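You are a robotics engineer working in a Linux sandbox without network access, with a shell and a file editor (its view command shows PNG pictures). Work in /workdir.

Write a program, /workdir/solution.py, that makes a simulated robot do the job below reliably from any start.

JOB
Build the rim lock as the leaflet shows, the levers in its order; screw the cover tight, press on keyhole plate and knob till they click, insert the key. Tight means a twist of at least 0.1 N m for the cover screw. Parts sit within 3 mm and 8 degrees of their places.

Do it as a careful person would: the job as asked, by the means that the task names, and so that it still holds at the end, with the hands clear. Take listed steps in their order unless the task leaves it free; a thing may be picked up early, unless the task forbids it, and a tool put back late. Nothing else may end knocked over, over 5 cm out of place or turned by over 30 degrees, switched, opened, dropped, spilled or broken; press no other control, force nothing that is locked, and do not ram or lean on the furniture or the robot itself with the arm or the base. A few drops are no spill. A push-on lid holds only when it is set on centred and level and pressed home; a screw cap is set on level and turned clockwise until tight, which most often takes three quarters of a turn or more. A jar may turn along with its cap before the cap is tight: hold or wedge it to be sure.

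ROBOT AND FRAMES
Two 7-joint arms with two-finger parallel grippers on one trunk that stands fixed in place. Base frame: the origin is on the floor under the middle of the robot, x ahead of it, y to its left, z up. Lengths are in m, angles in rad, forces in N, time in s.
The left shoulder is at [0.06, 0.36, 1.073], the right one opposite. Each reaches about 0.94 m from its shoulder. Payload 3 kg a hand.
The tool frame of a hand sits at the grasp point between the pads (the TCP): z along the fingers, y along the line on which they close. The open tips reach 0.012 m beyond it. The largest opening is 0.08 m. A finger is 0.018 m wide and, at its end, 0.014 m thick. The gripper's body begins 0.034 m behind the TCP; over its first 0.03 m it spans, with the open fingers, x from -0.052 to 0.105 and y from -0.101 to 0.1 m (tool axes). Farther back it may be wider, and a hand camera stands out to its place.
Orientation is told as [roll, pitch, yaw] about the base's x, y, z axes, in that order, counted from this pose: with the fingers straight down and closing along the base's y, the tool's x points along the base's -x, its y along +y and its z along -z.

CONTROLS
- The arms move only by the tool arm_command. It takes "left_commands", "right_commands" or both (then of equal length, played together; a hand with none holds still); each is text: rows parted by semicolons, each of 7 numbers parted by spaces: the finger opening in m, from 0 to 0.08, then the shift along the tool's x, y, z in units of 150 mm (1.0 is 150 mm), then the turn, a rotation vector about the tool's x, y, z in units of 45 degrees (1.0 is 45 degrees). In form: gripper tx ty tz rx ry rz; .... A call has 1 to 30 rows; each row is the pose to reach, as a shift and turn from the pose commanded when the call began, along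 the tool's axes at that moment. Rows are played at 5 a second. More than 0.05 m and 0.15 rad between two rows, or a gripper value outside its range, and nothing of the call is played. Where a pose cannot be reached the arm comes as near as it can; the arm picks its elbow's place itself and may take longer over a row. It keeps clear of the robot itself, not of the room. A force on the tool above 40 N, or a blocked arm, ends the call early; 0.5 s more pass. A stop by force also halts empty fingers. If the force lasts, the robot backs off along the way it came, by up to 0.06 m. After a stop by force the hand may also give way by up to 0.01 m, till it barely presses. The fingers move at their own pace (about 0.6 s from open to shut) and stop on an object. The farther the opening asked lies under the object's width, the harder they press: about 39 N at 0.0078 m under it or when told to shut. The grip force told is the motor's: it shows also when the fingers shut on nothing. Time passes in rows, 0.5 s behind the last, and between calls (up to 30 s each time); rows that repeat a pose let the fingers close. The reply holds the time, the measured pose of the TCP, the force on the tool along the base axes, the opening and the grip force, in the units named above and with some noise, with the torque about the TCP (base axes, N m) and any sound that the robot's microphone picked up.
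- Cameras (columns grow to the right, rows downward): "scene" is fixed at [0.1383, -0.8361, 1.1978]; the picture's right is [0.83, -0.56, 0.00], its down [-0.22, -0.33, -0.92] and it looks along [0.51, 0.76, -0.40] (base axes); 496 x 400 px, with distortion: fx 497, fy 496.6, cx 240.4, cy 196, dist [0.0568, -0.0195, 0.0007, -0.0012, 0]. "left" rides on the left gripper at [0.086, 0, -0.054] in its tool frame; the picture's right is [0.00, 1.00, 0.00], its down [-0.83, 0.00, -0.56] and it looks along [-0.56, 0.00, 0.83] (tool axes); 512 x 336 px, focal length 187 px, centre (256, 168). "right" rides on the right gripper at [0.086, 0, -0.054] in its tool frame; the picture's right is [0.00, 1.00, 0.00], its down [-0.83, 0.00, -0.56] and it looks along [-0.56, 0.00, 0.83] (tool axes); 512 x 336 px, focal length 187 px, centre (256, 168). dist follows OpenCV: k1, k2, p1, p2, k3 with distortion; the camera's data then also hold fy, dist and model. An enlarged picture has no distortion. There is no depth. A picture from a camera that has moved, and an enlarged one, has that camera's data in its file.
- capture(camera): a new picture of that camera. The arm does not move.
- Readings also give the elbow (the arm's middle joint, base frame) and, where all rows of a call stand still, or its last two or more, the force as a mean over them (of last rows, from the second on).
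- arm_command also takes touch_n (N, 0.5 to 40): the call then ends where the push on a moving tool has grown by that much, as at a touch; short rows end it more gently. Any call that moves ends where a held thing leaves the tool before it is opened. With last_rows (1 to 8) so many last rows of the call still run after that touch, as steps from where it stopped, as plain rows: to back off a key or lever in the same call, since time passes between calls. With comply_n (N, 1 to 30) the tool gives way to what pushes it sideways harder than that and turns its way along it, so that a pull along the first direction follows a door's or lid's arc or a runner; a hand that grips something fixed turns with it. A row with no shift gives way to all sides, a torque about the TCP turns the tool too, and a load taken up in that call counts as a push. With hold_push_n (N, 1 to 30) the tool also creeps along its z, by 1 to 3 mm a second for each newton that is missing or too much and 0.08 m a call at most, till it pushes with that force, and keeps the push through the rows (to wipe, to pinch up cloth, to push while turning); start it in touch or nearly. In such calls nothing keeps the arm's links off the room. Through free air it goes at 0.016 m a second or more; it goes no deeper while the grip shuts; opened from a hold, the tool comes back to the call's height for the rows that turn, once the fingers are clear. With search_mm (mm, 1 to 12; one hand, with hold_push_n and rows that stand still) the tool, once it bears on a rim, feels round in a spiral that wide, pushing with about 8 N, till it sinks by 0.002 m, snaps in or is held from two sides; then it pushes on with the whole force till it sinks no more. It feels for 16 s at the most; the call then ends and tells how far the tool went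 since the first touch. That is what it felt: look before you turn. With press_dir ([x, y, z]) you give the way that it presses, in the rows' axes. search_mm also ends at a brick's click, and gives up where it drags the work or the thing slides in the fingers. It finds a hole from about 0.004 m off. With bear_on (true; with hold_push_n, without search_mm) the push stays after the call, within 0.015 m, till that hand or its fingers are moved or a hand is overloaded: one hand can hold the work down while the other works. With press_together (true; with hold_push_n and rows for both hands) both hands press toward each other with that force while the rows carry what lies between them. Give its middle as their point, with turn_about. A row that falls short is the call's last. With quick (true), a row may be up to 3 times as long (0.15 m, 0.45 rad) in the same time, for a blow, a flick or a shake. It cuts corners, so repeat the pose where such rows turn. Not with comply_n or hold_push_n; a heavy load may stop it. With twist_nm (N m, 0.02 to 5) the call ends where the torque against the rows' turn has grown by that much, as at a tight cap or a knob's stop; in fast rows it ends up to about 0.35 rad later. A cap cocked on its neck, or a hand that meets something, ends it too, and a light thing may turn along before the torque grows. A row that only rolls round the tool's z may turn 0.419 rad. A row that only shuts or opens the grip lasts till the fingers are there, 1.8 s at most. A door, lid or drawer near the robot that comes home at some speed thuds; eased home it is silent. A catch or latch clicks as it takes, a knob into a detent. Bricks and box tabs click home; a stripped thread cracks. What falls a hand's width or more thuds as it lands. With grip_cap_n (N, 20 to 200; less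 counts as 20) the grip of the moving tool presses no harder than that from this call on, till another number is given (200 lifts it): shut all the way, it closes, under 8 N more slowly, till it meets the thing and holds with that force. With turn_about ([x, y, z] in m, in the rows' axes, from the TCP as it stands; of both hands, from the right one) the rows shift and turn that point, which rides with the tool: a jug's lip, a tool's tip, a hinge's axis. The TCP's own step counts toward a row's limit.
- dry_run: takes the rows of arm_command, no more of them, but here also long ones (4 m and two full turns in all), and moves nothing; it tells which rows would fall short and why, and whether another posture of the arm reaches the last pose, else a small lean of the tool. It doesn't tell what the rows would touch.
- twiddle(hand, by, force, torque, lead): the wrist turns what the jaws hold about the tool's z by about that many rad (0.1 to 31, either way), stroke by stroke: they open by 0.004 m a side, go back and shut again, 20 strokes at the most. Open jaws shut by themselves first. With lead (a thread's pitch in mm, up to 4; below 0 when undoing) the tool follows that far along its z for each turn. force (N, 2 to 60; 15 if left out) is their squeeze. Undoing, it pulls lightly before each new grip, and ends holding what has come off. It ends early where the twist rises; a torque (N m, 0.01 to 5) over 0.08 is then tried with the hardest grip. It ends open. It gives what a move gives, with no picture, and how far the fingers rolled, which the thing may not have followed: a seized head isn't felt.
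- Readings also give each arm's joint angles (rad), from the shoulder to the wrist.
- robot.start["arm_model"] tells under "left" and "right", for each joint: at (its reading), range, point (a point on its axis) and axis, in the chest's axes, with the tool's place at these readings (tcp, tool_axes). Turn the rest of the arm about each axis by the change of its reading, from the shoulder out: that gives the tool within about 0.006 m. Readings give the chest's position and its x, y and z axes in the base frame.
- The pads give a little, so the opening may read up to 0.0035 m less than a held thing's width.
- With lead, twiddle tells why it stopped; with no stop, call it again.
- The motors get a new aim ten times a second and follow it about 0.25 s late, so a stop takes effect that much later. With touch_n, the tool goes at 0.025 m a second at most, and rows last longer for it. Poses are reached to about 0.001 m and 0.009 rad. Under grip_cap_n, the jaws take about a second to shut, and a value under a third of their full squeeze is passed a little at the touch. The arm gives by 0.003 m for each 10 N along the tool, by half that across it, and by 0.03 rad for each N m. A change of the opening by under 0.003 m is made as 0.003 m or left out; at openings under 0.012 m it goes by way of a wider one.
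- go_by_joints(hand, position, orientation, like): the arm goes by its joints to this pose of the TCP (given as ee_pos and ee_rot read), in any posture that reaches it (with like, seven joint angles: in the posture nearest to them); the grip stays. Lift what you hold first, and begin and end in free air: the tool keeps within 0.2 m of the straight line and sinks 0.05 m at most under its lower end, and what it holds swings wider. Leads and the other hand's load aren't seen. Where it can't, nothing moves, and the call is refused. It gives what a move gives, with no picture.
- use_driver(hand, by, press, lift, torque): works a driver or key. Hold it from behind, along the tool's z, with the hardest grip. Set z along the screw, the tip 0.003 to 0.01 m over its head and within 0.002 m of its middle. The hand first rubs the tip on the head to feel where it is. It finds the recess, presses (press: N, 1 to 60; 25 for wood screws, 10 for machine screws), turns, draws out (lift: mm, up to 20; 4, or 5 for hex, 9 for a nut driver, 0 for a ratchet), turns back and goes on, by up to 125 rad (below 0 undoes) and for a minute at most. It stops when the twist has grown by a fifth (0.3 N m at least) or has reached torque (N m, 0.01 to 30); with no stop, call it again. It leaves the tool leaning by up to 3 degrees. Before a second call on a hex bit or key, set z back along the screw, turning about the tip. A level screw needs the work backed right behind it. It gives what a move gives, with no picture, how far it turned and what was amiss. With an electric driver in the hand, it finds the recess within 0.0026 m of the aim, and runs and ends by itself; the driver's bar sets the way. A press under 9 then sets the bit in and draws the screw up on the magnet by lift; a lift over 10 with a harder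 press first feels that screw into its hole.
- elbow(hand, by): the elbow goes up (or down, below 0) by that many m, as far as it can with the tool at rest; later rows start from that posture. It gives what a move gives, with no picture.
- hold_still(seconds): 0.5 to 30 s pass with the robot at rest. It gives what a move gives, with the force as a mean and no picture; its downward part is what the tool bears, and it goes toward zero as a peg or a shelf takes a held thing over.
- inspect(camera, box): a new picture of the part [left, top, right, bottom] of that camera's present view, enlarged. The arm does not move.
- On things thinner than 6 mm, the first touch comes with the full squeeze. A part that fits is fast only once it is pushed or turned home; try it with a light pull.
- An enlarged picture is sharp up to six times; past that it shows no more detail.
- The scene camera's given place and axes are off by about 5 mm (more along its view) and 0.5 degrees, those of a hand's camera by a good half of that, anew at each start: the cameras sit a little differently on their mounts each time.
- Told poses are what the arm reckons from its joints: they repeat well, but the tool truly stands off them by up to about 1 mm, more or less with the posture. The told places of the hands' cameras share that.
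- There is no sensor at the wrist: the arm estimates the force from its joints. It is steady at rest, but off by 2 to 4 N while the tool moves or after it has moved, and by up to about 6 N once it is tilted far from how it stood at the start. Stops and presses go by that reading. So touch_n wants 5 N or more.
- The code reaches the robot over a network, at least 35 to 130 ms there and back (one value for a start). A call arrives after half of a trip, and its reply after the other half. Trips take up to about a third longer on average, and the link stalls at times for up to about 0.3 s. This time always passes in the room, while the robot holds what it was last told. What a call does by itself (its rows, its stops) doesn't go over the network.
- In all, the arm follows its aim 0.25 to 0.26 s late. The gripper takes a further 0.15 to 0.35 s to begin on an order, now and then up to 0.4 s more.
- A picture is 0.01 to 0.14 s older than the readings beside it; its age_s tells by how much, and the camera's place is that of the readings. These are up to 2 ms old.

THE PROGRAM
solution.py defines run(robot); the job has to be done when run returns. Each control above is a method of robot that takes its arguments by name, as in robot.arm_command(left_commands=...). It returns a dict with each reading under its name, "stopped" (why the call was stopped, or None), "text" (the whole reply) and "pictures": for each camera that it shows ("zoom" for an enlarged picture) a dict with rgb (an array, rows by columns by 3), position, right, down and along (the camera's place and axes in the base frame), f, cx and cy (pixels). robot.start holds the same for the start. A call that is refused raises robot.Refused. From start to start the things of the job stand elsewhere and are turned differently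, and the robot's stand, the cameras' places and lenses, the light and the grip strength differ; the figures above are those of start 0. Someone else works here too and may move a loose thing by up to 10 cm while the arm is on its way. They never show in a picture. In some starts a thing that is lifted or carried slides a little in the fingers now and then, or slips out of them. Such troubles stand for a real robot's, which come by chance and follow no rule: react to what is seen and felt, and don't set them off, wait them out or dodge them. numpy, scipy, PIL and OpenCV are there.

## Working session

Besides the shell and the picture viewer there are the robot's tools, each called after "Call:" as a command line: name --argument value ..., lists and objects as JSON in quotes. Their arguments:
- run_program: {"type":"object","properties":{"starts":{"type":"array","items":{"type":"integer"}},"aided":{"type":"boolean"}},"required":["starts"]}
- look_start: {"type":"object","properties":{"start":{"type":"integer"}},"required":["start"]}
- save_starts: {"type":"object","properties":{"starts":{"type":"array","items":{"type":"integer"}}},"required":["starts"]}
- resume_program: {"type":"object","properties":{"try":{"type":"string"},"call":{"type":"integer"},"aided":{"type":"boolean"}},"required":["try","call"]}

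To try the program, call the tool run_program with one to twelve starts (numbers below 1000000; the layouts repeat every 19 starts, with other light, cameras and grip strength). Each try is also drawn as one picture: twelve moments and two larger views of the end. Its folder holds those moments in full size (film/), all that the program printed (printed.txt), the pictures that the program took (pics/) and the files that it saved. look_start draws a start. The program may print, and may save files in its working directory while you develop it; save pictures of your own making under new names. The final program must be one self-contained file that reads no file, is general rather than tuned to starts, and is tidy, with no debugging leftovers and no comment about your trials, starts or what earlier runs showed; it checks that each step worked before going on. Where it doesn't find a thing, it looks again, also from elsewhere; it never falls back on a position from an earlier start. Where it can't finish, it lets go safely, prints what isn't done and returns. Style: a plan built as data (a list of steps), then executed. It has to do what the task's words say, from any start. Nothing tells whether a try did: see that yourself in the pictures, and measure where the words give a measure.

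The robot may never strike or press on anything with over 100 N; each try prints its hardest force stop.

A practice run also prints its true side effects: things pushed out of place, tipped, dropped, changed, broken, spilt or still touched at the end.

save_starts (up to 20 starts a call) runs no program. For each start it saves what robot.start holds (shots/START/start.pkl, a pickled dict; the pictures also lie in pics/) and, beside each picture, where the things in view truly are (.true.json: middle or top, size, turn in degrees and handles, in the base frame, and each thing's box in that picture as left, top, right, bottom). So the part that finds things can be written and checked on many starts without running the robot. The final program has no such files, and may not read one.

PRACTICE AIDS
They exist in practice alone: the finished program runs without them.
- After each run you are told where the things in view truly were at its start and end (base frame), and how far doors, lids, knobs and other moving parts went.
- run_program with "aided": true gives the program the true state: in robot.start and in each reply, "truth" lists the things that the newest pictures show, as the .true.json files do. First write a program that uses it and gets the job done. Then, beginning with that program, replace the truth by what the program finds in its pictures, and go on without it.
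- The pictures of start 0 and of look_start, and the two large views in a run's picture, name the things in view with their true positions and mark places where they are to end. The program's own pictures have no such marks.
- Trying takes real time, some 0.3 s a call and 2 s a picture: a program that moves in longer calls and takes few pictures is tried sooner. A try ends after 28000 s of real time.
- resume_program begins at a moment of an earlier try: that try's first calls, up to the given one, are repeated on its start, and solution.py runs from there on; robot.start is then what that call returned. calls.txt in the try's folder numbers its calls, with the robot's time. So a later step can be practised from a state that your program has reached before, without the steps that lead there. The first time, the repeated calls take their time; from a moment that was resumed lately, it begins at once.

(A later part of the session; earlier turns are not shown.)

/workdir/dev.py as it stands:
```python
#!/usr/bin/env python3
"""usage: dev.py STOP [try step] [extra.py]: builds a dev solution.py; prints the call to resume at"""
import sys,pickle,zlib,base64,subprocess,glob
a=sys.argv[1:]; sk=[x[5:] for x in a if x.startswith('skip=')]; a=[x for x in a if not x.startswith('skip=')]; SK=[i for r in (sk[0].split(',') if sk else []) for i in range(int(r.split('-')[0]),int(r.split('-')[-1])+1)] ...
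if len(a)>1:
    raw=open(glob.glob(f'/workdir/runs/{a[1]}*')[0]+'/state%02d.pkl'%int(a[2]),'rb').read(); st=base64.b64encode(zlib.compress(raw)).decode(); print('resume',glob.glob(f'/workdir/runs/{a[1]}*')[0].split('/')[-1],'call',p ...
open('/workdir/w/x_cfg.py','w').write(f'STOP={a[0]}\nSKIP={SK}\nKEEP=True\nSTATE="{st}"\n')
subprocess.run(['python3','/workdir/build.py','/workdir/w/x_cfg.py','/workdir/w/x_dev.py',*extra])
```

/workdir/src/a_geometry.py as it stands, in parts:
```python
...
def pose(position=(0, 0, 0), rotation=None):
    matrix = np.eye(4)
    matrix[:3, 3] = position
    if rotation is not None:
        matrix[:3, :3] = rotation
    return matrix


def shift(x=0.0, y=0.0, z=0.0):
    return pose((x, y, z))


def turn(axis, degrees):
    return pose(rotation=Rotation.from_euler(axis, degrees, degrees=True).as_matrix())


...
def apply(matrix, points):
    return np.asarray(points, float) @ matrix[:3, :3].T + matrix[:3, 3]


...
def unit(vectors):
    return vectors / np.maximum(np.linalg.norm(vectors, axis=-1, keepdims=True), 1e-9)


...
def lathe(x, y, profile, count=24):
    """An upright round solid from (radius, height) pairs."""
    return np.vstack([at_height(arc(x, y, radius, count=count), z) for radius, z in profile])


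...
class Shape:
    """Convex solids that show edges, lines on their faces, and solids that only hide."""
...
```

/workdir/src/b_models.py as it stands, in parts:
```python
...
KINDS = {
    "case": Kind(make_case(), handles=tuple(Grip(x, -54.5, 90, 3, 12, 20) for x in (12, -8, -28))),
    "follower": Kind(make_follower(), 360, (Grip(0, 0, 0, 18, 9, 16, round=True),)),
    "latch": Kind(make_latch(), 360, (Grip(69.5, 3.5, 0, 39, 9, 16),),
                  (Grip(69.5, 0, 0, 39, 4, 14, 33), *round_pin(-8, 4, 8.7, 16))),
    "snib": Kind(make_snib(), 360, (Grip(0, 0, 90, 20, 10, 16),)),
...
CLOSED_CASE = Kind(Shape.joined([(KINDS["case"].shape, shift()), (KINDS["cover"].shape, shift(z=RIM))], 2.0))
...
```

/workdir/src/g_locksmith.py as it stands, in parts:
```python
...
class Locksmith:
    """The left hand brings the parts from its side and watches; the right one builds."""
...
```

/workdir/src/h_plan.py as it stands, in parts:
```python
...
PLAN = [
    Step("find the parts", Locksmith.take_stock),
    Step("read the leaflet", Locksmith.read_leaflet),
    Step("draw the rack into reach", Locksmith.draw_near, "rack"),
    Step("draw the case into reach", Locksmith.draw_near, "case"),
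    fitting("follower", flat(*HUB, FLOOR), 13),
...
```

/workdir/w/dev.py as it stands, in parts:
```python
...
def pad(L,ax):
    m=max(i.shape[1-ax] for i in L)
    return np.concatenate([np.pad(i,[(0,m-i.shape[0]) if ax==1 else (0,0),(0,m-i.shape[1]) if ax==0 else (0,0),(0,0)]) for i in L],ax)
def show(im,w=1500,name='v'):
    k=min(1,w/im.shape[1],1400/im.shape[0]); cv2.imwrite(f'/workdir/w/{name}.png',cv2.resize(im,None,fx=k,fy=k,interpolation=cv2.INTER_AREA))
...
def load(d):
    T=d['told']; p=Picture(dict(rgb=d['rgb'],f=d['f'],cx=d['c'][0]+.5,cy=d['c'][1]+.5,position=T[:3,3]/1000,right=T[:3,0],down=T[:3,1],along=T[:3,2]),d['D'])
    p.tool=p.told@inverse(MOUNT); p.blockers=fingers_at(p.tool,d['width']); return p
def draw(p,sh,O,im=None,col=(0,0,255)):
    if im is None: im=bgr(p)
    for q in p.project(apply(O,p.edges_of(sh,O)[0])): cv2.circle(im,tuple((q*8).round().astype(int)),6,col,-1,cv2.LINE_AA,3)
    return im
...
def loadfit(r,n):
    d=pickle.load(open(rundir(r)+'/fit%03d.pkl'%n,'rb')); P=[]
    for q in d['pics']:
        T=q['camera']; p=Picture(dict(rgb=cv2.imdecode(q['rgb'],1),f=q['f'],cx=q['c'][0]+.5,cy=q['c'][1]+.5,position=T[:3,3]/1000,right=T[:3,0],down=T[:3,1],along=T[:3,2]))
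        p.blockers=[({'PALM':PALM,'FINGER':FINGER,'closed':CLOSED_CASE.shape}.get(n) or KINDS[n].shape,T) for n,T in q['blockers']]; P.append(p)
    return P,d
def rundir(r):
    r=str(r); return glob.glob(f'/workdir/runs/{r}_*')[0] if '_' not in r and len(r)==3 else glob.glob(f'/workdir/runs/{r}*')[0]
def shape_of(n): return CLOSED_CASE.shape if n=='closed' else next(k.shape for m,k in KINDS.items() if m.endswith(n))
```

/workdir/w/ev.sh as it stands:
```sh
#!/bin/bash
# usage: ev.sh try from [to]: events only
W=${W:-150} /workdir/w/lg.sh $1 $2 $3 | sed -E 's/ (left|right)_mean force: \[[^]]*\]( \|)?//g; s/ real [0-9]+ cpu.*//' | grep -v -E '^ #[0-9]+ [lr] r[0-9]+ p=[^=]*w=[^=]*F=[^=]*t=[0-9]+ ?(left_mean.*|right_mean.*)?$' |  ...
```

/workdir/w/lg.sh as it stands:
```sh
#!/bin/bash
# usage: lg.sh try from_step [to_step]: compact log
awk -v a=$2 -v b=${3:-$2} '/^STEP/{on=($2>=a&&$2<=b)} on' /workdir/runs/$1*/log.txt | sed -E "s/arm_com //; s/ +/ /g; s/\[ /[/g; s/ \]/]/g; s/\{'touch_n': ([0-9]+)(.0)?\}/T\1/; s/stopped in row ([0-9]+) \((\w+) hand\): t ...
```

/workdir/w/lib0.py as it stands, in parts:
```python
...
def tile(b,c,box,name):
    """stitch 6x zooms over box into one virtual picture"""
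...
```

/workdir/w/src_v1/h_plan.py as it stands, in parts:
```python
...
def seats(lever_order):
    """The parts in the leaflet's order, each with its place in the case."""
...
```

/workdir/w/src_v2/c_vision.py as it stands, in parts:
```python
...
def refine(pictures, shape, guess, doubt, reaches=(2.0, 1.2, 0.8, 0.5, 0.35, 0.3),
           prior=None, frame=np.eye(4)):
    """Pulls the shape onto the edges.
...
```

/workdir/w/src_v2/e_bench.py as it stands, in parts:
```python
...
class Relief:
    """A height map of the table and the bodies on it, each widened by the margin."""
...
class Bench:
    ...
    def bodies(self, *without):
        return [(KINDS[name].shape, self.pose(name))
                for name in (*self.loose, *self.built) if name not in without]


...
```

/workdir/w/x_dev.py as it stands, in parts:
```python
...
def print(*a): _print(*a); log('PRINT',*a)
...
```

View /workdir/w/v.png

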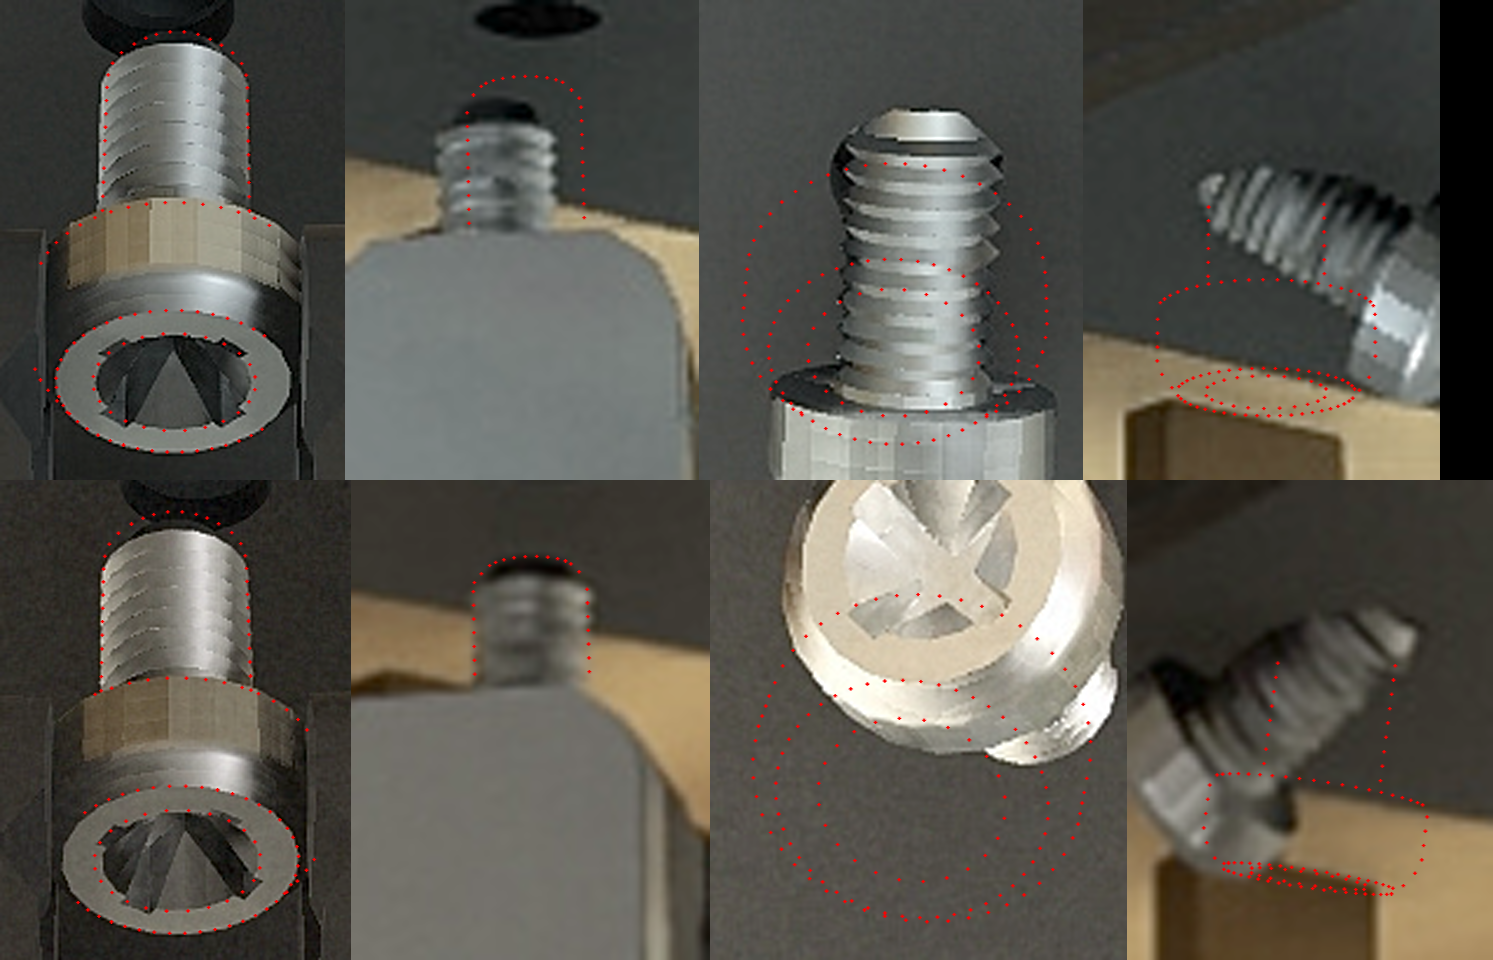

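```bash
cd /workdir/w; cat > reg.py <<'E'
from dev import *
rows=[]
for a in sys.argv[1:]:
    r,n=a.split(':'); P,d=loadfit(r,int(n)); row=[]
    for p in P:
        C=[T for s,T in p.blockers if s is KINDS['case'].shape][0]; closed=any(s is KINDS['cover'].shape and abs(T[2,3]-C[2,3]-24)<1 for s,T in p.blockers)
        p.blockers=[b for b in p.blockers if b[0] not in(KINDS['case'].shape,KINDS['cover'].shape)]
        im=draw(p,CLOSED_CASE.shape if closed else KINDS['case'].shape,C,col=(0,255,0)); row.append(draw(p,shape_of(d['name']),d['pose'],im))
    rows.append(pad(row,1))
show(pad([pad(rows[i:i+1],1) for i in range(len(rows))],0))
E
python3 reg.py 031_start26:121 031_start30:165; cd ..; for s in 26 30; do W=150 w/lg.sh 031_start$s 16 | sed -n '/view_lock/,/sits/p' | head -14; done
```

```text
 fit119 view_lock closed p=[744.82 -87.58 741.83] yaw -89.4 tilt 0.2 share 0.78 n 299 d0=[-0.36 0.39 0.18] [0.02 -0.09 0.03]
 fit120 view_lock closed p=[745.24 -87.04 741.41] yaw -89.3 tilt 0.1 share 0.69 n 473 d0=[-0.54 0.43 -0.43] [-0.1 -0.08 0.1]
 fit121 in_hand screw p=[703.33 -139.97 772.43] yaw 135.6 tilt 0.7 share 0.74 n 110 d0=[0.82 0.08 0.14] [0.61 -0.26 -0.]
 #519 r r3 p=[704.6 -140. 794.2] w=9.7 F=[1.2 -2.2 0.4] t=788
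 #520 r r6 T7 p=[704.9 -139.7 790.] w=9.7 F=[0.8 -1.7 1.7] t=790 TOUCH@6
 #521 r r1 p=[704.9 -139.7 789.9] w=11.5 F=[0.6 -1.7 1.2] t=791
 #522 r r5 p=[705. -140. 820.] w=11.5 F=[-0.1 -1.1 0.6] t=793
 fit122 view_lock closed p=[744.97 -87.67 741.72] yaw -89.3 tilt 0.2 share 0.75 n 337 d0=[0.09 0.16 -0.12] [0.01 0.02 0.09]
 fit123 view_lock closed p=[745.38 -87.22 741.31] yaw -89.2 tilt 0.1 share 0.69 n 448 d0=[-0.44 0.41 -0.41] [-0.1 -0.11 0.04]
 fit124 sits screw p=[704.57 -140.46 763.58] yaw 135.6 tilt 0.6 share 0.39 n 91 d0=[-0.18 0.19 -0.47] [-0.44 -0.26 -0.]
 fit163 view_lock closed p=[745.53 -89.73 741.33] yaw -81.6 tilt 0.1 share 0.72 n 284 d0=[0.43 -0.02 -0.26] [-0.05 0.03 -0.02]
 fit164 view_lock closed p=[747.66 -90.79 742.25] yaw -81.5 tilt 0.3 share 0.62 n 446 d0=[1.36 1.95 0.92] [0.19 -0.12 0.14]
 fit165 in_hand screw p=[712.73 -148.42 773.59] yaw -36.7 tilt 1.4 share 0.80 n 113 d0=[0.76 -1.16 0.97] [-1.4 -0.27 -0.]
 #592 r r3 p=[713.4 -146.9 794.3] w=9.5 F=[-0.1 -1.2 1.6] t=969 
 #593 r r3 p=[712.6 -147.2 794.6] w=9.5 F=[0.2 -0.2 1.7] t=970 
 #594 r r3 p=[712.7 -146.3 794.4] w=9.5 F=[-0.5 0.1 1.4] t=971 
 #595 r r3 p=[713. -146.6 794.3] w=9.5 F=[-1.1 -0.4 1.5] t=972 
 #596 r r6 T7 p=[713.7 -146.7 789.8] w=9.5 F=[-0.2 -0.6 2.6] t=974 TOUCH@6
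 #597 r r1 p=[713.7 -146.7 789.8] w=11.6 F=[-0.1 -0.5 2.2] t=976
 #598 r r5 p=[713.6 -147. 819.3] w=11.6 F=[-0.2 0.6 0.9] t=978 
 fit166 view_lock closed p=[745.67 -90.02 741.36] yaw -81.7 tilt 0.1 share 0.71 n 332 d0=[0.31 0.09 0.03] [0.04 0.01 -0.06]
 fit167 view_lock closed p=[747.82 -90.81 742.21] yaw -81.5 tilt 0.3 share 0.59 n 408 d0=[1.09 2.02 0.85] [0.17 -0.14 0.19]
 fit168 sits screw p=[713.23 -148.98 764.67] yaw -36.1 tilt 12.1 share 0.38 n 90 d0=[1.48 -0.93 0.69] [9.93 7.06 -0.03]
```

View /workdir/w/v.png

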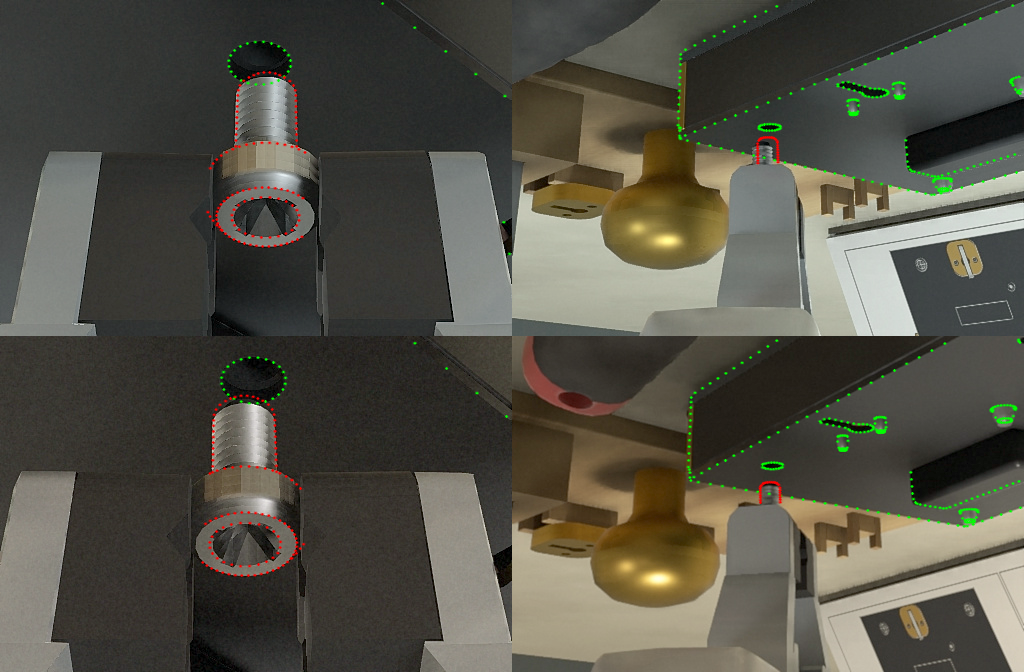

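```bash
cd /workdir/w; cat > t_spring4.py <<'E'
from t_spring2 import *
def coil(ro=4.0,ri=3.0,b=0.42,L=12.6,c=0.7,k=0.75,p=2.9,sp=0.6,core=3.4):
    def seg(t):
        x=-L+np.interp(t,(0,k,2),(0,c,c+p*(2-k))); a=2*np.pi*t
        return [(x+dx,r*np.sin(a),4-r*np.cos(a)) for dx in(-b,b) for r in(ri,ro)]
    ts=np.linspace(0,1,13); S=[np.array(seg(t0)+seg(t1)) for t0,t1 in zip(ts,ts[1:])]
    lines=[]
    ts=np.linspace(0,1,13); x=-L+np.interp(ts,(0,k,2),(0,c,c+p*(2-k))); out=np.c_[0*ts,np.sin(2*np.pi*ts),-np.cos(2*np.pi*ts)]
    def wire(dx,r): return np.outer(x+dx,(1,0,0))+r*out+(0,0,4)
    ax=np.tile((-1.,0,0),(13,1))
    lines=[(wire(-b,ro),unit(ax+out)),(wire(-b,ri),ax)]
    lines=[(wire(-b,ro),ax),(wire(-b,ri),ax),(wire(-b,ro),unit(out-0*ax))][:2]+[(wire(-b,ro),unit(out-1.2*ax))]
    T=turn('z',180); lines+=[(apply(T,q),f@T[:3,:3].T) for q,f in lines]
    return Shape(lines=lines,blanks=[apply(shift(z=4)@turn('y',90),lathe(0,0,[(core,-L+1.9),(core,L-1.9)],12))],spacing=sp)
if __name__=='__main__':
    D=[]
    for c in cases:
        if c[2]=='check' and c[3] and c[3][4]<1 and c[3][2]<760 and c[3][1]<-200:
            P,d=loadfit(c[0],c[1])
            if abs(d['pose'][2,3]-755)<1.5: D.append((P,d['pose']))
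    print(len(D))
    def ev(**k):
        sh=coil(**k); F=[refine(P,sh,O,[3,3,.6,.4,.4,4],reaches=(.8,.5,.3,.2,.15)) for P,O in D]
        return np.mean([f.share for f in F]),np.mean([f.pose[2,3] for f in F]),np.mean([f.count for f in F])
    best=dict(ro=4.0,ri=3.0,L=12.6,c=0.7,k=0.75,p=2.9); s=ev(**best); print(s)
    for st in(.2,.1,.05):
        for key in best:
            for sg in(1,-1):
                while True:
                    t=dict(best); t[key]=round(t[key]+sg*st*(3 if key=='p' else 1),3)
                    if t['k']>=1.5 or t['k']<=0: break
                    e=ev(**t)
                    if e[0]>s[0]+.002: best,s=t,e
                    else: break
        print(best,s,flush=True)
E
python3 t_spring4.py
```

```text
16
(np.float64(0.4513900720401414), np.float64(755.0403496666361), np.float64(42.375))
{'ro': 4.0, 'ri': 2.8, 'L': 12.6, 'c': 0.9, 'k': 0.95, 'p': 2.9} (np.float64(0.5252507462086597), np.float64(755.0503527545227), np.float64(43.4375))
{'ro': 4.0, 'ri': 2.8, 'L': 12.6, 'c': 0.9, 'k': 0.95, 'p': 2.9} (np.float64(0.5252507462086597), np.float64(755.0503527545227), np.float64(43.4375))
{'ro': 4.0, 'ri': 2.8, 'L': 12.6, 'c': 0.9, 'k': 0.95, 'p': 2.9} (np.float64(0.5252507462086597), np.float64(755.0503527545227), np.float64(43.4375))
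```

```bash
cd /workdir; for a in "27 2 3" "27 17 17" "33 23 23" "31 5 5" "29 6 6" "32 6 6" "25 17 17"; do set -- $a; echo "== $a"; W=200 X="spot|view_lock|T12|TRUE (rim|red|yel|gre|blu|whi|copper|square|long|cover|black|key|door)" w/ev.sh 031_start$1 $2 $3 | sed -E 's/ t=[0-9]+//; s/ d0=.*//; s/F=\[[^]]*\]//' | { if [ $1 = 25 ]; then grep -B1 -A1 -i "broke"; else cat; fi; } | head -11; done
```

```text
== 27 2 3
STEP 2 draw the rack into reach
STEP 3 draw the case into reach
 fit4 check case p=[799.54 -77.81 743.07] yaw -90.8 tilt 0.0 share 0.66 n 657
 fit5 check case p=[799.49 -77.81 743.14] yaw -90.8 tilt 0.0 share 0.67 n 670
 #39 r r9 T7 p=[745. -89.8 767.2] w=15.2  
== 27 17 17
STEP 17 tighten the first screw
 #606 r r11 T5 p=[718.5 -145.3 781.5] w=18.5  TOUCH@10
 #608 twiddle r r1 {'hand': 'right', 'by': 30.787608005179976, 'force': 15, 'torque': 0.2, 'lead': 0.05} p=[717.1 -144.7 781.3] w=17.5  fingers rolled: 1.414 | strokes: 3 | stoppe
 stopped= the twist at the wrist rose to the torque asked for ['stopped', 'text', 't', 'chest position', 'chest axes', 'stops so far', 'fingers rolled', 'strokes', 'truth', 'pictures'] [-0.39, 0.13, 0
 fit206 screw_gap screw p=[717.21 -144.82 763.78] yaw -91.2 tilt 0.6 share 0.72 n 165
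 #617 r r11 T5 p=[717.3 -145. 781.6] w=17.5  TOUCH@10
 #619 twiddle r r1 {'hand': 'right', 'by': 30.787608005179976, 'force': 15, 'torque': 0.2, 'lead': 0.05} p=[715.4 -143.3 783.3] w=17.0  fingers rolled: 15.202 | strokes: 7
 stopped= None ['stopped', 'text', 't', 'chest position', 'chest axes', 'stops so far', 'fingers rolled', 'strokes', 'truth', 'pictures'] [-0.52, 0.03, 0.15]
 fit209 screw_gap screw p=[714.62 -142.61 761.2] yaw -92.3 tilt 0.4 share 0.64 n 143
 #625 r r20 p=[715.5 -144. 812.7] w=17.0  right hand out of reach, approached as far as the arm can: row 4 (row 4: the arm would meet the other arm; short by 0.0 m and 0.052 rad)
PRINT tighten the first screw: the right arm was stopped on its way
== 33 23 23
STEP 23 fit the rose
 #1031 r r20 p=[615.3 185.4 849.9] w=29.4  right hand out of reach, approached as far as the arm can: row 16 (row 16: the arm would meet the other arm; short by 0.013 m and 0.0
PRINT fit the rose: the right arm was stopped on its way
 #1032 r r7 p=[614.4 185.9 849.6] w=29.4  right hand out of reach, approached as far as the arm can: row 3 (row 3: the arm would meet the other arm; short by 0.016 m and 0.087 
PRINT fit the rose: the right arm was stopped on its way
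 #1033 r r7 p=[614.4 185.9 849.6] w=29.4  right hand out of reach, approached as far as the arm can: row 3 (row 3: the arm would meet the other arm; short by 0.017 m and 0.087 
PRINT fit the rose: the right arm was stopped on its way
 #1034 r r7 p=[614.4 185.9 849.6] w=29.4  right hand out of reach, approached as far as the arm can: row 3 (row 3: the arm would meet the other arm; short by 0.017 m and 0.087 
PRINT fit the rose: the right arm was stopped on its way
 #1035 r r7 p=[614.4 185.9 849.6] w=29.4  right hand out of reach, approached as far as the arm can: row 3 (row 3: the arm would meet the other arm; short by 0.017 m and 0.087 
PRINT fit the rose: the right arm was stopped on its way
== 31 5 5
STEP 5 fit the latch
 fit13 check latch p=[940.48 314.48 740.42] yaw -108.7 tilt 0.1 share 0.81 n 217
 #109 l r9 T7 p=[915.4 249. 763.1] w=50.6  TOUCH@9
PRINT fit the latch: the fingers met something on their way to the latch
PRINT fit the latch: no way to take the latch
PRINT fit the latch: no way to take the latch
PRINT fit the latch: no way to take the latch
PRINT fit the latch: no way to take the latch
PRINT fit the latch: no way to take the latch
 fit74 check latch p=[941.16 314.78 740.08] yaw -108.8 tilt 0.4 share 0.75 n 203
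 fit75 check latch p=[941.3 314.41 740.89] yaw -108.7 tilt 0.1 share 0.88 n 238
== 29 6 6
STEP 6 fit the snib
 fit35 check case p=[783.31 -85.76 742.88] yaw -88.4 tilt 0.4 share 0.72 n 404
 fit36 check case p=[783.38 -85.79 742.77] yaw -88.5 tilt 0.4 share 0.72 n 402
 #173 r r9 T7 p=[728.7 -58.8 767.9] w=14.6  
 TRUE bevelled latch [807. -128. 755.] -87.0 0
 TRUE brass follower [811. -40. 756.] -88.0 0
PRINT fit the snib: no way to put the snib in its place
PRINT fit the snib: no way to take the case
PRINT fit the snib: no way to take the case
PRINT fit the snib: no way to take the case
PRINT fit the snib: no way to take the case
== 32 6 6
STEP 6 fit the snib
 fit33 check snib p=[834.87 -296.47 748.44] yaw -87.9 tilt 0.0 share 0.92 n 171
 #175 r r9 T7 p=[834.4 -296.5 772.3] w=32.4  
 TRUE snib slide [810. -88. 792.] -81.0 0
 TRUE snib slide [811. -87. 782.] -81.0 0
 fit36 in_hand snib p=[811.7 -88.26 772.35] yaw -81.3 tilt 0.0 share 0.80 n 264
 TRUE snib slide [812. -87. 772.] -81.0 0
 #190 r r15 T7 p=[812.2 -87.6 786.1] w=19.2  TOUCH@8
 TRUE snib slide [811. -88. 782.] -81.0 0
 TRUE snib slide [834. -296. 791.] -88.0 0
 TRUE snib slide [834. -296. 766.] -88.0 0
== 25 17 17
```

```bash
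cd /workdir; grep -n -i "broke" runs/031_start25/log.txt | cut -c1-300; grep -B4 -i "broke" runs/031_start25/log.txt | cut -c1-200 | head -8; echo; W=260 w/lg.sh 031_start27 17 | sed -n '/#619/,/#630/p' | grep -v fit; W=200 w/lg.sh 031_start32 6 | sed -n '/#18[0-9]/,$p' | grep -v view_lock | sed -E 's/ t=[0-9]+//' | head -44 | tail -38 | cut -c1-130; W=200 w/lg.sh 031_start29 3 | grep -v fit;  W=200 w/lg.sh 031_start29 6 | head -14; cat w/t_plan.py
```

```text
871:PRINT tighten the second screw: the controller broke the call off; the robot may have moved
  #785 arm_com r rows=1  p=[726.7 -12.5 810.5] w=17.8 F=[ 0.3 -1.4 -2.2] t=1859 left_mean force: [0.46, -1.68, -1.71] | right_mean force: [0.29, -1.39, -2.12] | stops so far: 2, the hardest at 40 N
  #786 arm_com r rows=5 {'touch_n': 12} p=[726.6 -12.6 794.4] w=17.8 F=[ 0.7 -1.6 -0.7] t=1861 stops so far: 2, the hardest at 40 N
  #787 arm_com r rows=11 {'touch_n': 5} p=[725.9 -12.8 780.6] w=17.8 F=[ 0.7 -1.3  0.5] t=1863 stops so far: 2, the hardest at 40 N | stopped in row 10 (right hand): the force on the tool changed by a
  #788 arm_com r rows=2  p=[725.9 -12.8 780.6] w=17.8 F=[ 0.7 -1.6  0.4] t=1864 stops so far: 2, the hardest at 40 N
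PRINT tighten the second screw: the controller broke the call off; the robot may have moved

 #619 twiddle r r1 {'hand': 'right', 'by': 30.787608005179976, 'force': 15, 'torque': 0.2, 'lead': 0.05} p=[715.4 -143.3 783.3] w=17.0 F=[0.3 1.2 -0.6] t=984 fingers rolled: 15.202 | strokes: 7
 stopped= None ['stopped', 'text', 't', 'chest position', 'chest axes', 'stops so far', 'fingers rolled', 'strokes', 'truth', 'pictures'] [-0.52, 0.03, 0.15]
 #620 r r5 p=[715.1 -143.9 812.4] w=17.0 F=[0.7 -0.9 -3.3] t=985
 #625 r r20 p=[715.5 -144. 812.7] w=17.0 F=[0.2 0.3 -0.5] t=988 right hand out of reach, approached as far as the arm can: row 4 (row 4: the arm would meet the other arm; short by 0.0 m and 0.052 rad) |
PRINT tighten the first screw: the right arm was stopped on its way
 #626 r r20 p=[714.7 -143.5 812.6] w=17.0 F=[0.4 -0.7 -0.2] t=990 right hand out of reach, approached as far as the arm can: row 3 (row 3: the arm would meet the other arm; short by 0.0 m and 0.122 rad) |
PRINT tighten the first screw: the right arm was stopped on its way
 #627 r r20 p=[715.2 -143.7 827.7] w=17.0 F=[0. -0.4 -1.2] t=991 right hand out of reach, approached as far as the arm can: row 3 (row 3: the arm would meet the other arm; short by 0.0 m and 0.105 rad) |
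PRINT tighten the first screw: the right arm was stopped on its way
 #628 r r20 p=[714.9 -143.8 842.1] w=17.0 F=[0.1 -1.6 -0.8] t=992 right hand out of reach, approached as far as the arm can: row 3 (row 3: the arm would meet the other arm; short by 0.0 m and 0.122 rad) |
PRINT tighten the first screw: the right arm was stopped on its way
 #629 r r20 p=[715. -143.5 842.3] w=17.0 F=[-1. -1.8 -0.5] t=993 right hand out of reach, approached as far as the arm can: row 3 (row 3: the arm would meet the other arm; short by 0.0 m and 0.105 rad) |
PRINT tighten the first screw: the right arm was stopped on its way
 #630 r r20 p=[714.9 -143.5 843.6] w=17.0 F=[-0.9 -1.1 -0.6] t=994 right hand out of reach, approached as far as the arm can: row 3 (row 3: the arm would meet the other arm; short by 0.0 m and 0.122 rad) |
 #189 r r3 p=[812.1 -87.7 793.8] w=19.2 F=[-1.3 0.8 -3.5] 
 TRUE snib slide [812. -87. 772.] -81.0 0
 #190 r r15 T7 p=[812.2 -87.6 786.1] w=19.2 F=[-1.6 0.8 -1.9] TOUCH@8
 TRUE snib slide [811. -88. 782.] -81.0 0
 #191 r r5 p=[811.3 -88.1 796.1] w=19.2 F=[-0.4 -0.3 -4.7] 
 #192 l r18 p=[619.2 328.4 931.1] w=79.5 F=[-0.6 1.2 -0.4]
 TRUE snib slide [834. -296. 791.] -88.0 0
 #193 r r11 p=[833.7 -296.6 805.2] w=19.2 F=[-0.3 -0.1 -3.3]
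 TRUE snib slide [834. -296. 766.] -88.0 0
 #194 r r7 T12 p=[833.8 -296.1 780.2] w=19.2 F=[-2.2 0.5 -2.1] 
 TRUE snib slide [834. -296. 758.] -88.0 0
 #195 r r6 T7 p=[834. -296. 772.1] w=19.2 F=[-2. 0.6 -0.7] 
 #196 r r1 p=[833.9 -296. 770.9] w=31.2 F=[-2.5 0.2 -1.3]
 #197 r r5 p=[834. -296.3 801.] w=31.2 F=[-1.2 -1.1 -2.8] 
PRINT fit the snib: the snib did not go into its place
 #198 r r6 p=[834.6 -297.4 802.4] w=31.2 F=[-2.7 0.2 -4.6]
 #199 r r1 p=[834.6 -297.4 802.3] w=31.2 F=[-2.8 0.4 -4.5]
 fit37 check snib p=[835.02 -296.18 748.42] yaw -87.6 tilt 0.0 share 0.90 n 181 d0=[-0.28 0.16 -0.02] [0. 0.01 0.32]
 #201 r r3 p=[835.1 -297.8 784.9] w=31.2 F=[-3.1 -1.4 -3.5] 
 #202 r r9 T7 p=[834.9 -297.7 771.6] w=31.2 F=[-0.9 -1.7 -2.] 
 #203 r r1 p=[834.9 -297.7 771.8] w=19.2 F=[-1. -1.8 -1.5]
 TRUE snib slide [812. -87. 792.] -81.0 0
 #204 r r11 p=[812.7 -89.3 805.5] w=19.2 F=[-1.4 -0.4 -2.4]
 TRUE snib slide [812. -87. 782.] -81.0 0
 #205 r r3 T12 p=[812.4 -89.3 795.6] w=19.2 F=[-0.6 0.9 -0.8] 
 #206 l r18 p=[658. 94.7 850.3] w=79.5 F=[-1. -0.1 -0.9] 
 fit40 in_hand snib p=[813.24 -87.75 772.02] yaw -81.2 tilt 0.5 share 0.85 n 287 d0=[-1.03 1.28 0.14] [0.4 0.23 -0.2]
 #211 r r3 p=[811.7 -90.5 792.4] w=19.2 F=[-2.5 -0.5 -0.9] 
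 #212 r r3 p=[811.3 -90. 792.5] w=19.2 F=[-1.4 -0.3 -2.9] 
 #213 r r3 p=[812. -89.6 793.3] w=19.2 F=[-1.5 -2.2 -3.1] 
 #214 r r3 p=[811.7 -89.7 793.] w=19.2 F=[-0.2 -0.8 -2.6] 
 #215 r r3 p=[812. -89.4 793.8] w=19.2 F=[0. 0. -2.7] 
 #216 r r3 p=[811.1 -90. 793.2] w=19.2 F=[-0.9 0.7 -1.9] 
 TRUE snib slide [812. -88. 756.] -81.0 0
 #217 r r15 T7 p=[812. -90. 769.5] w=19.2 F=[-3.2 -1.3 0.9] 
 #218 r r1 p=[811.8 -90.1 767.9] w=22.2 F=[-3.1 -0.4 -2.]
 #219 r r5 p=[812.1 -90.2 797.8] w=22.2 F=[-2.5 -0.4 -3.6] 
 fit43 sits snib p=[812.98 -87.87 746.87] yaw -80.8 tilt 0.8 share 0.86 n 198 d0=[-0.6 0.25 0.21] [-0.7 0.13 0.18]
STEP 3 draw the case into reach real 73 cpu 15 {'arm_command': 19, 'inspect': 13, 'capture': 3}
 #32 l r7 p=[619.5 329.7 930.7] w=80.0 F=[-1.3 1.1 -0.6] t=30 
 #33 r r20 p=[754.6 -28.3 1089.1] w=80.0 F=[-0.3 0.9 1.5] t=35 
 #34 r r8 p=[756.8 -28.3 850.2] w=80.0 F=[0. 0.5 1.3] t=37 
 #35 r r1 p=[756.9 -28.5 850.2] w=30.2 F=[-0.1 0.6 1.3] t=39
 #36 r r12 T12 p=[756.5 -28.3 797.8] w=30.2 F=[-0.6 -0.1 0.3] t=42 
 #38 r r3 p=[758.7 -48.6 780.7] w=15.3 F=[0.3 -0.5 0.1] t=48 
 #39 r r9 T7 p=[758.2 -48.7 766.9] w=15.3 F=[0.2 0.9 0.8] t=50 
 #40 r r1 p=[758.2 -48.7 767.1] w=2.9 F=[0.5 0.6 0.9] t=52
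 TRUE rim lock case [784. -87. 758.] -89.0 0
 #41 r r13 p=[728.7 -79.7 767.1] w=2.9 F=[3.1 4.2 -0.4] t=55 
 #42 r r1 p=[728.6 -80.7 766.8] w=9.7 F=[1.8 0.5 -0.2] t=56
 #43 r r5 p=[728.4 -81.3 797.3] w=9.7 F=[1. 1.8 1.] t=58 
STEP 6 fit the snib real 387 cpu 33 {'arm_command': 281, 'inspect': 44, 'capture': 4}
 #167 l r17 p=[619. 329.1 930.6] w=80.0 F=[0.6 -0.5 0.4] t=278
 #168 r r19 p=[728.5 -60.3 850.2] w=40.6 F=[-1. 0.5 -0.3] t=282
 #169 r r1 p=[728.5 -60.3 850.3] w=29.6 F=[-1. 0.5 -0.3] t=283
 #170 r r12 T12 p=[728.3 -59.8 797.6] w=29.6 F=[0.6 -0.2 0.7] t=286 
 fit35 check case p=[783.31 -85.76 742.88] yaw -88.4 tilt 0.4 share 0.72 n 404 d0=[-0.88 0.34 -0.21] [-0.09 -0.09 0.13]
 fit36 check case p=[783.38 -85.79 742.77] yaw -88.5 tilt 0.4 share 0.72 n 402 d0=[-0.85 0.41 -0.32] [-0.07 -0.38 0.02]
 #172 r r3 p=[728.4 -59.4 781.4] w=14.6 F=[0.5 1.8 -0.2] t=293 
 #173 r r9 T7 p=[728.7 -58.8 767.9] w=14.6 F=[-0.2 1.1 -0.9] t=296 
 #174 r r1 p=[728.6 -58.8 768.] w=2.9 F=[-1.2 1.1 -0.8] t=297
 TRUE rim lock case [781. -91. 758.] -87.0 0
 TRUE bevelled latch [807. -128. 755.] -87.0 0
 TRUE brass follower [811. -40. 756.] -88.0 0
 #175 r r4 p=[724.9 -64.6 767.9] w=2.9 F=[3.5 5.6 -1.2] t=298 
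from dev import *
import re
class FR: start={f'{s}_{k}':v for s in('left','right') for k,v in dict(ee_rot=[0,0,0],ee_pos=[.6,0,1],gripper_width=.08,wrist_force=[0,0,0]).items()}
L,R=Arm(FR,'left'),Arm(FR,'right')
N={'case':'rim lock case','bolt':'dead bolt','latch':'bevelled latch','follower':'brass follower','cover':'black lock cover','rose':'brass rose',**{f'{c} lever':f'{c} lever' for c in LEVER_COLOURS}}
SE=[('follower',flat(-50,38,3)),('latch',flat(0,22,3)),('snib',flat(26,54,3)),('spring',flat(-28.3,22,3)),('bolt',flat(0,-14,3)),('link',flat(-29,22,11))]+[(f'{c} lever',flat(-22,-14,6+3*i)) for i,c in enumerate(LEVER_COLOURS)]+[('cover',flat(0,0,24)),('first screw',flat(52,-41,16)),('second screw',flat(-62,-40,16)),('spindle',flat(-50,38,3)),('keyhole plate',flat(10,-38,27)),('rose',flat(-50,38,27)),('key',flat(10,-38,3)),('knob',flat(-50,38,36))]
def desc(a,g,P):
    t=P@g.tool; return '%+d/%d'%(round(np.degrees(np.arcsin(g.tool[2,0]))),round(yaw_of(upright(t)@DOWN)))
for s in map(int,sys.argv[1:]):
    T=truth(s); b=Bench()
    for n,m in N.items():
        t=T[m]; sh=KINDS[n].shape; b.loose[n]=flat(t['centre'][0]*1e3,t['centre'][1]*1e3,t['foot_top_z'][0]*1e3,t['yaw'])@shift(*-sh.middle[:2])
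    t=T['copper link']; rk=b.loose['rack']=flat(t['centre'][0]*1e3,t['centre'][1]*1e3,740,t['yaw'])
    for n,P in RACK_PLACES.items(): b.loose[n]=rk@P
    b.loose['mat']=lifted(b.loose['case'],-3); b.loose['tray']=lifted(b.loose['red lever'],-16)@shift(27-50)
    b.loose.update(pickle.load(open('/workdir/w/leafposes.pkl','rb'))[s])
    if s in(11,13): b.loose['screwdriver']=flat(625,-70,740,90)
    out=[]; t0=time.time()
    for n,pt in (('rack',(-26,44,0)),('case',(26,54,0))):
        d=np.clip(np.hypot(*(apply(b.pose(n),pt)-R.shoulder)[:2])-780,0,44)
        if d>3:
            g=Planner(b,n).slide(R,d); out.append('[%s %d/%d]'%(n,np.linalg.norm((g.target-g.source)[:3,3]) if g else -1,d))
            if g: b.put(n,g.target)
    for n,S in SE:
        tg=b.pose('case')@S; P=Planner(b,n); g=next(P.grasps(R,b.pose(n),tg),None); o=n[:3]+' '
        if not g:
            h=P.hand_over(L,R,b.pose(n),tg)
            if not h and KINDS[n].handles:
                k=P.slide(L,70); o+='SL'
                if k: o+=desc(L,k,k.source)+'(%d)'%np.linalg.norm((k.target-k.source)[:3,3]); b.put(n,k.target); h=P.hand_over(L,R,b.pose(n),tg)
            if h: o+='L'+desc(L,h,h.source)+'>'; b.loose[n]=h.target; g=next(P.grasps(R,b.pose(n),tg),None)
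        out.append(o+(desc(R,g,g.target) if g else 'NONE!!%d'%(next(P.grasps(R,None,tg),None) is not None))); del b.loose[n]; b.built[n]=S
    print(s,' '.join(o for o in out if 'NONE' in o or '[' in o or re.search(r'[+-](1\d|[23]\d)/',o) and o[:3] not in('bol','lat')),round(time.time()-t0))
```

```bash
cd /workdir/w; cat > st.py <<'E'
from dev import *
class FR: start={f'{s}_{k}':v for s in('left','right') for k,v in dict(ee_rot=[0,0,0],ee_pos=[.6,0,1],gripper_width=.08,wrist_force=[0,0,0]).items()}; Refused=RuntimeError
def state(r,i):
    st=pickle.load(open(rundir(r)+'/state%02d.pkl'%i,'rb')); w=Locksmith(FR); w.bench.loose.update(st['loose']); w.bench.built.update(st['built']); w.lever_order=st['order']; w.lookout.tints=st['tints']
    for s in PLAN:
        if s.skill is Locksmith.fit: w.seats[s.arguments[0]]=s.arguments[1]
        if s.skill is Locksmith.fit_lever and w.lever_order: w.seats[w.lever_order[s.arguments[0]]]=s.arguments[1]
    return w
def top(b,k=0.75,extra=(),label=''):
    r=Relief(b.bodies()+list(extra),0.0); h=r.heights[int(80/r.cell):int(530/r.cell),int(170/r.cell):int(1200/r.cell)]*r.STEP
    im=cv2.applyColorMap(np.clip(np.sqrt(h)*28,0,255).astype(np.uint8),cv2.COLORMAP_TURBO)[::-1,::-1]
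    im=cv2.resize(im,None,fx=k*r.cell,fy=k*r.cell,interpolation=cv2.INTER_AREA); cv2.putText(im,label,(4,16),0,.55,(255,255,255),1); return im
if __name__=='__main__':
    T=[top(state(a.split(':')[0],int(a.split(':')[1])).bench,label=a) for a in sys.argv[1:]]
    show(pad([pad(T[i:i+2],1) for i in range(0,len(T),2)],0),1560)
E
python3 st.py 031_start29:2 031_start29:7 031_start27:7 031_start28:2 031_start31:5 031_start33:14
```

```text
(no output)
```

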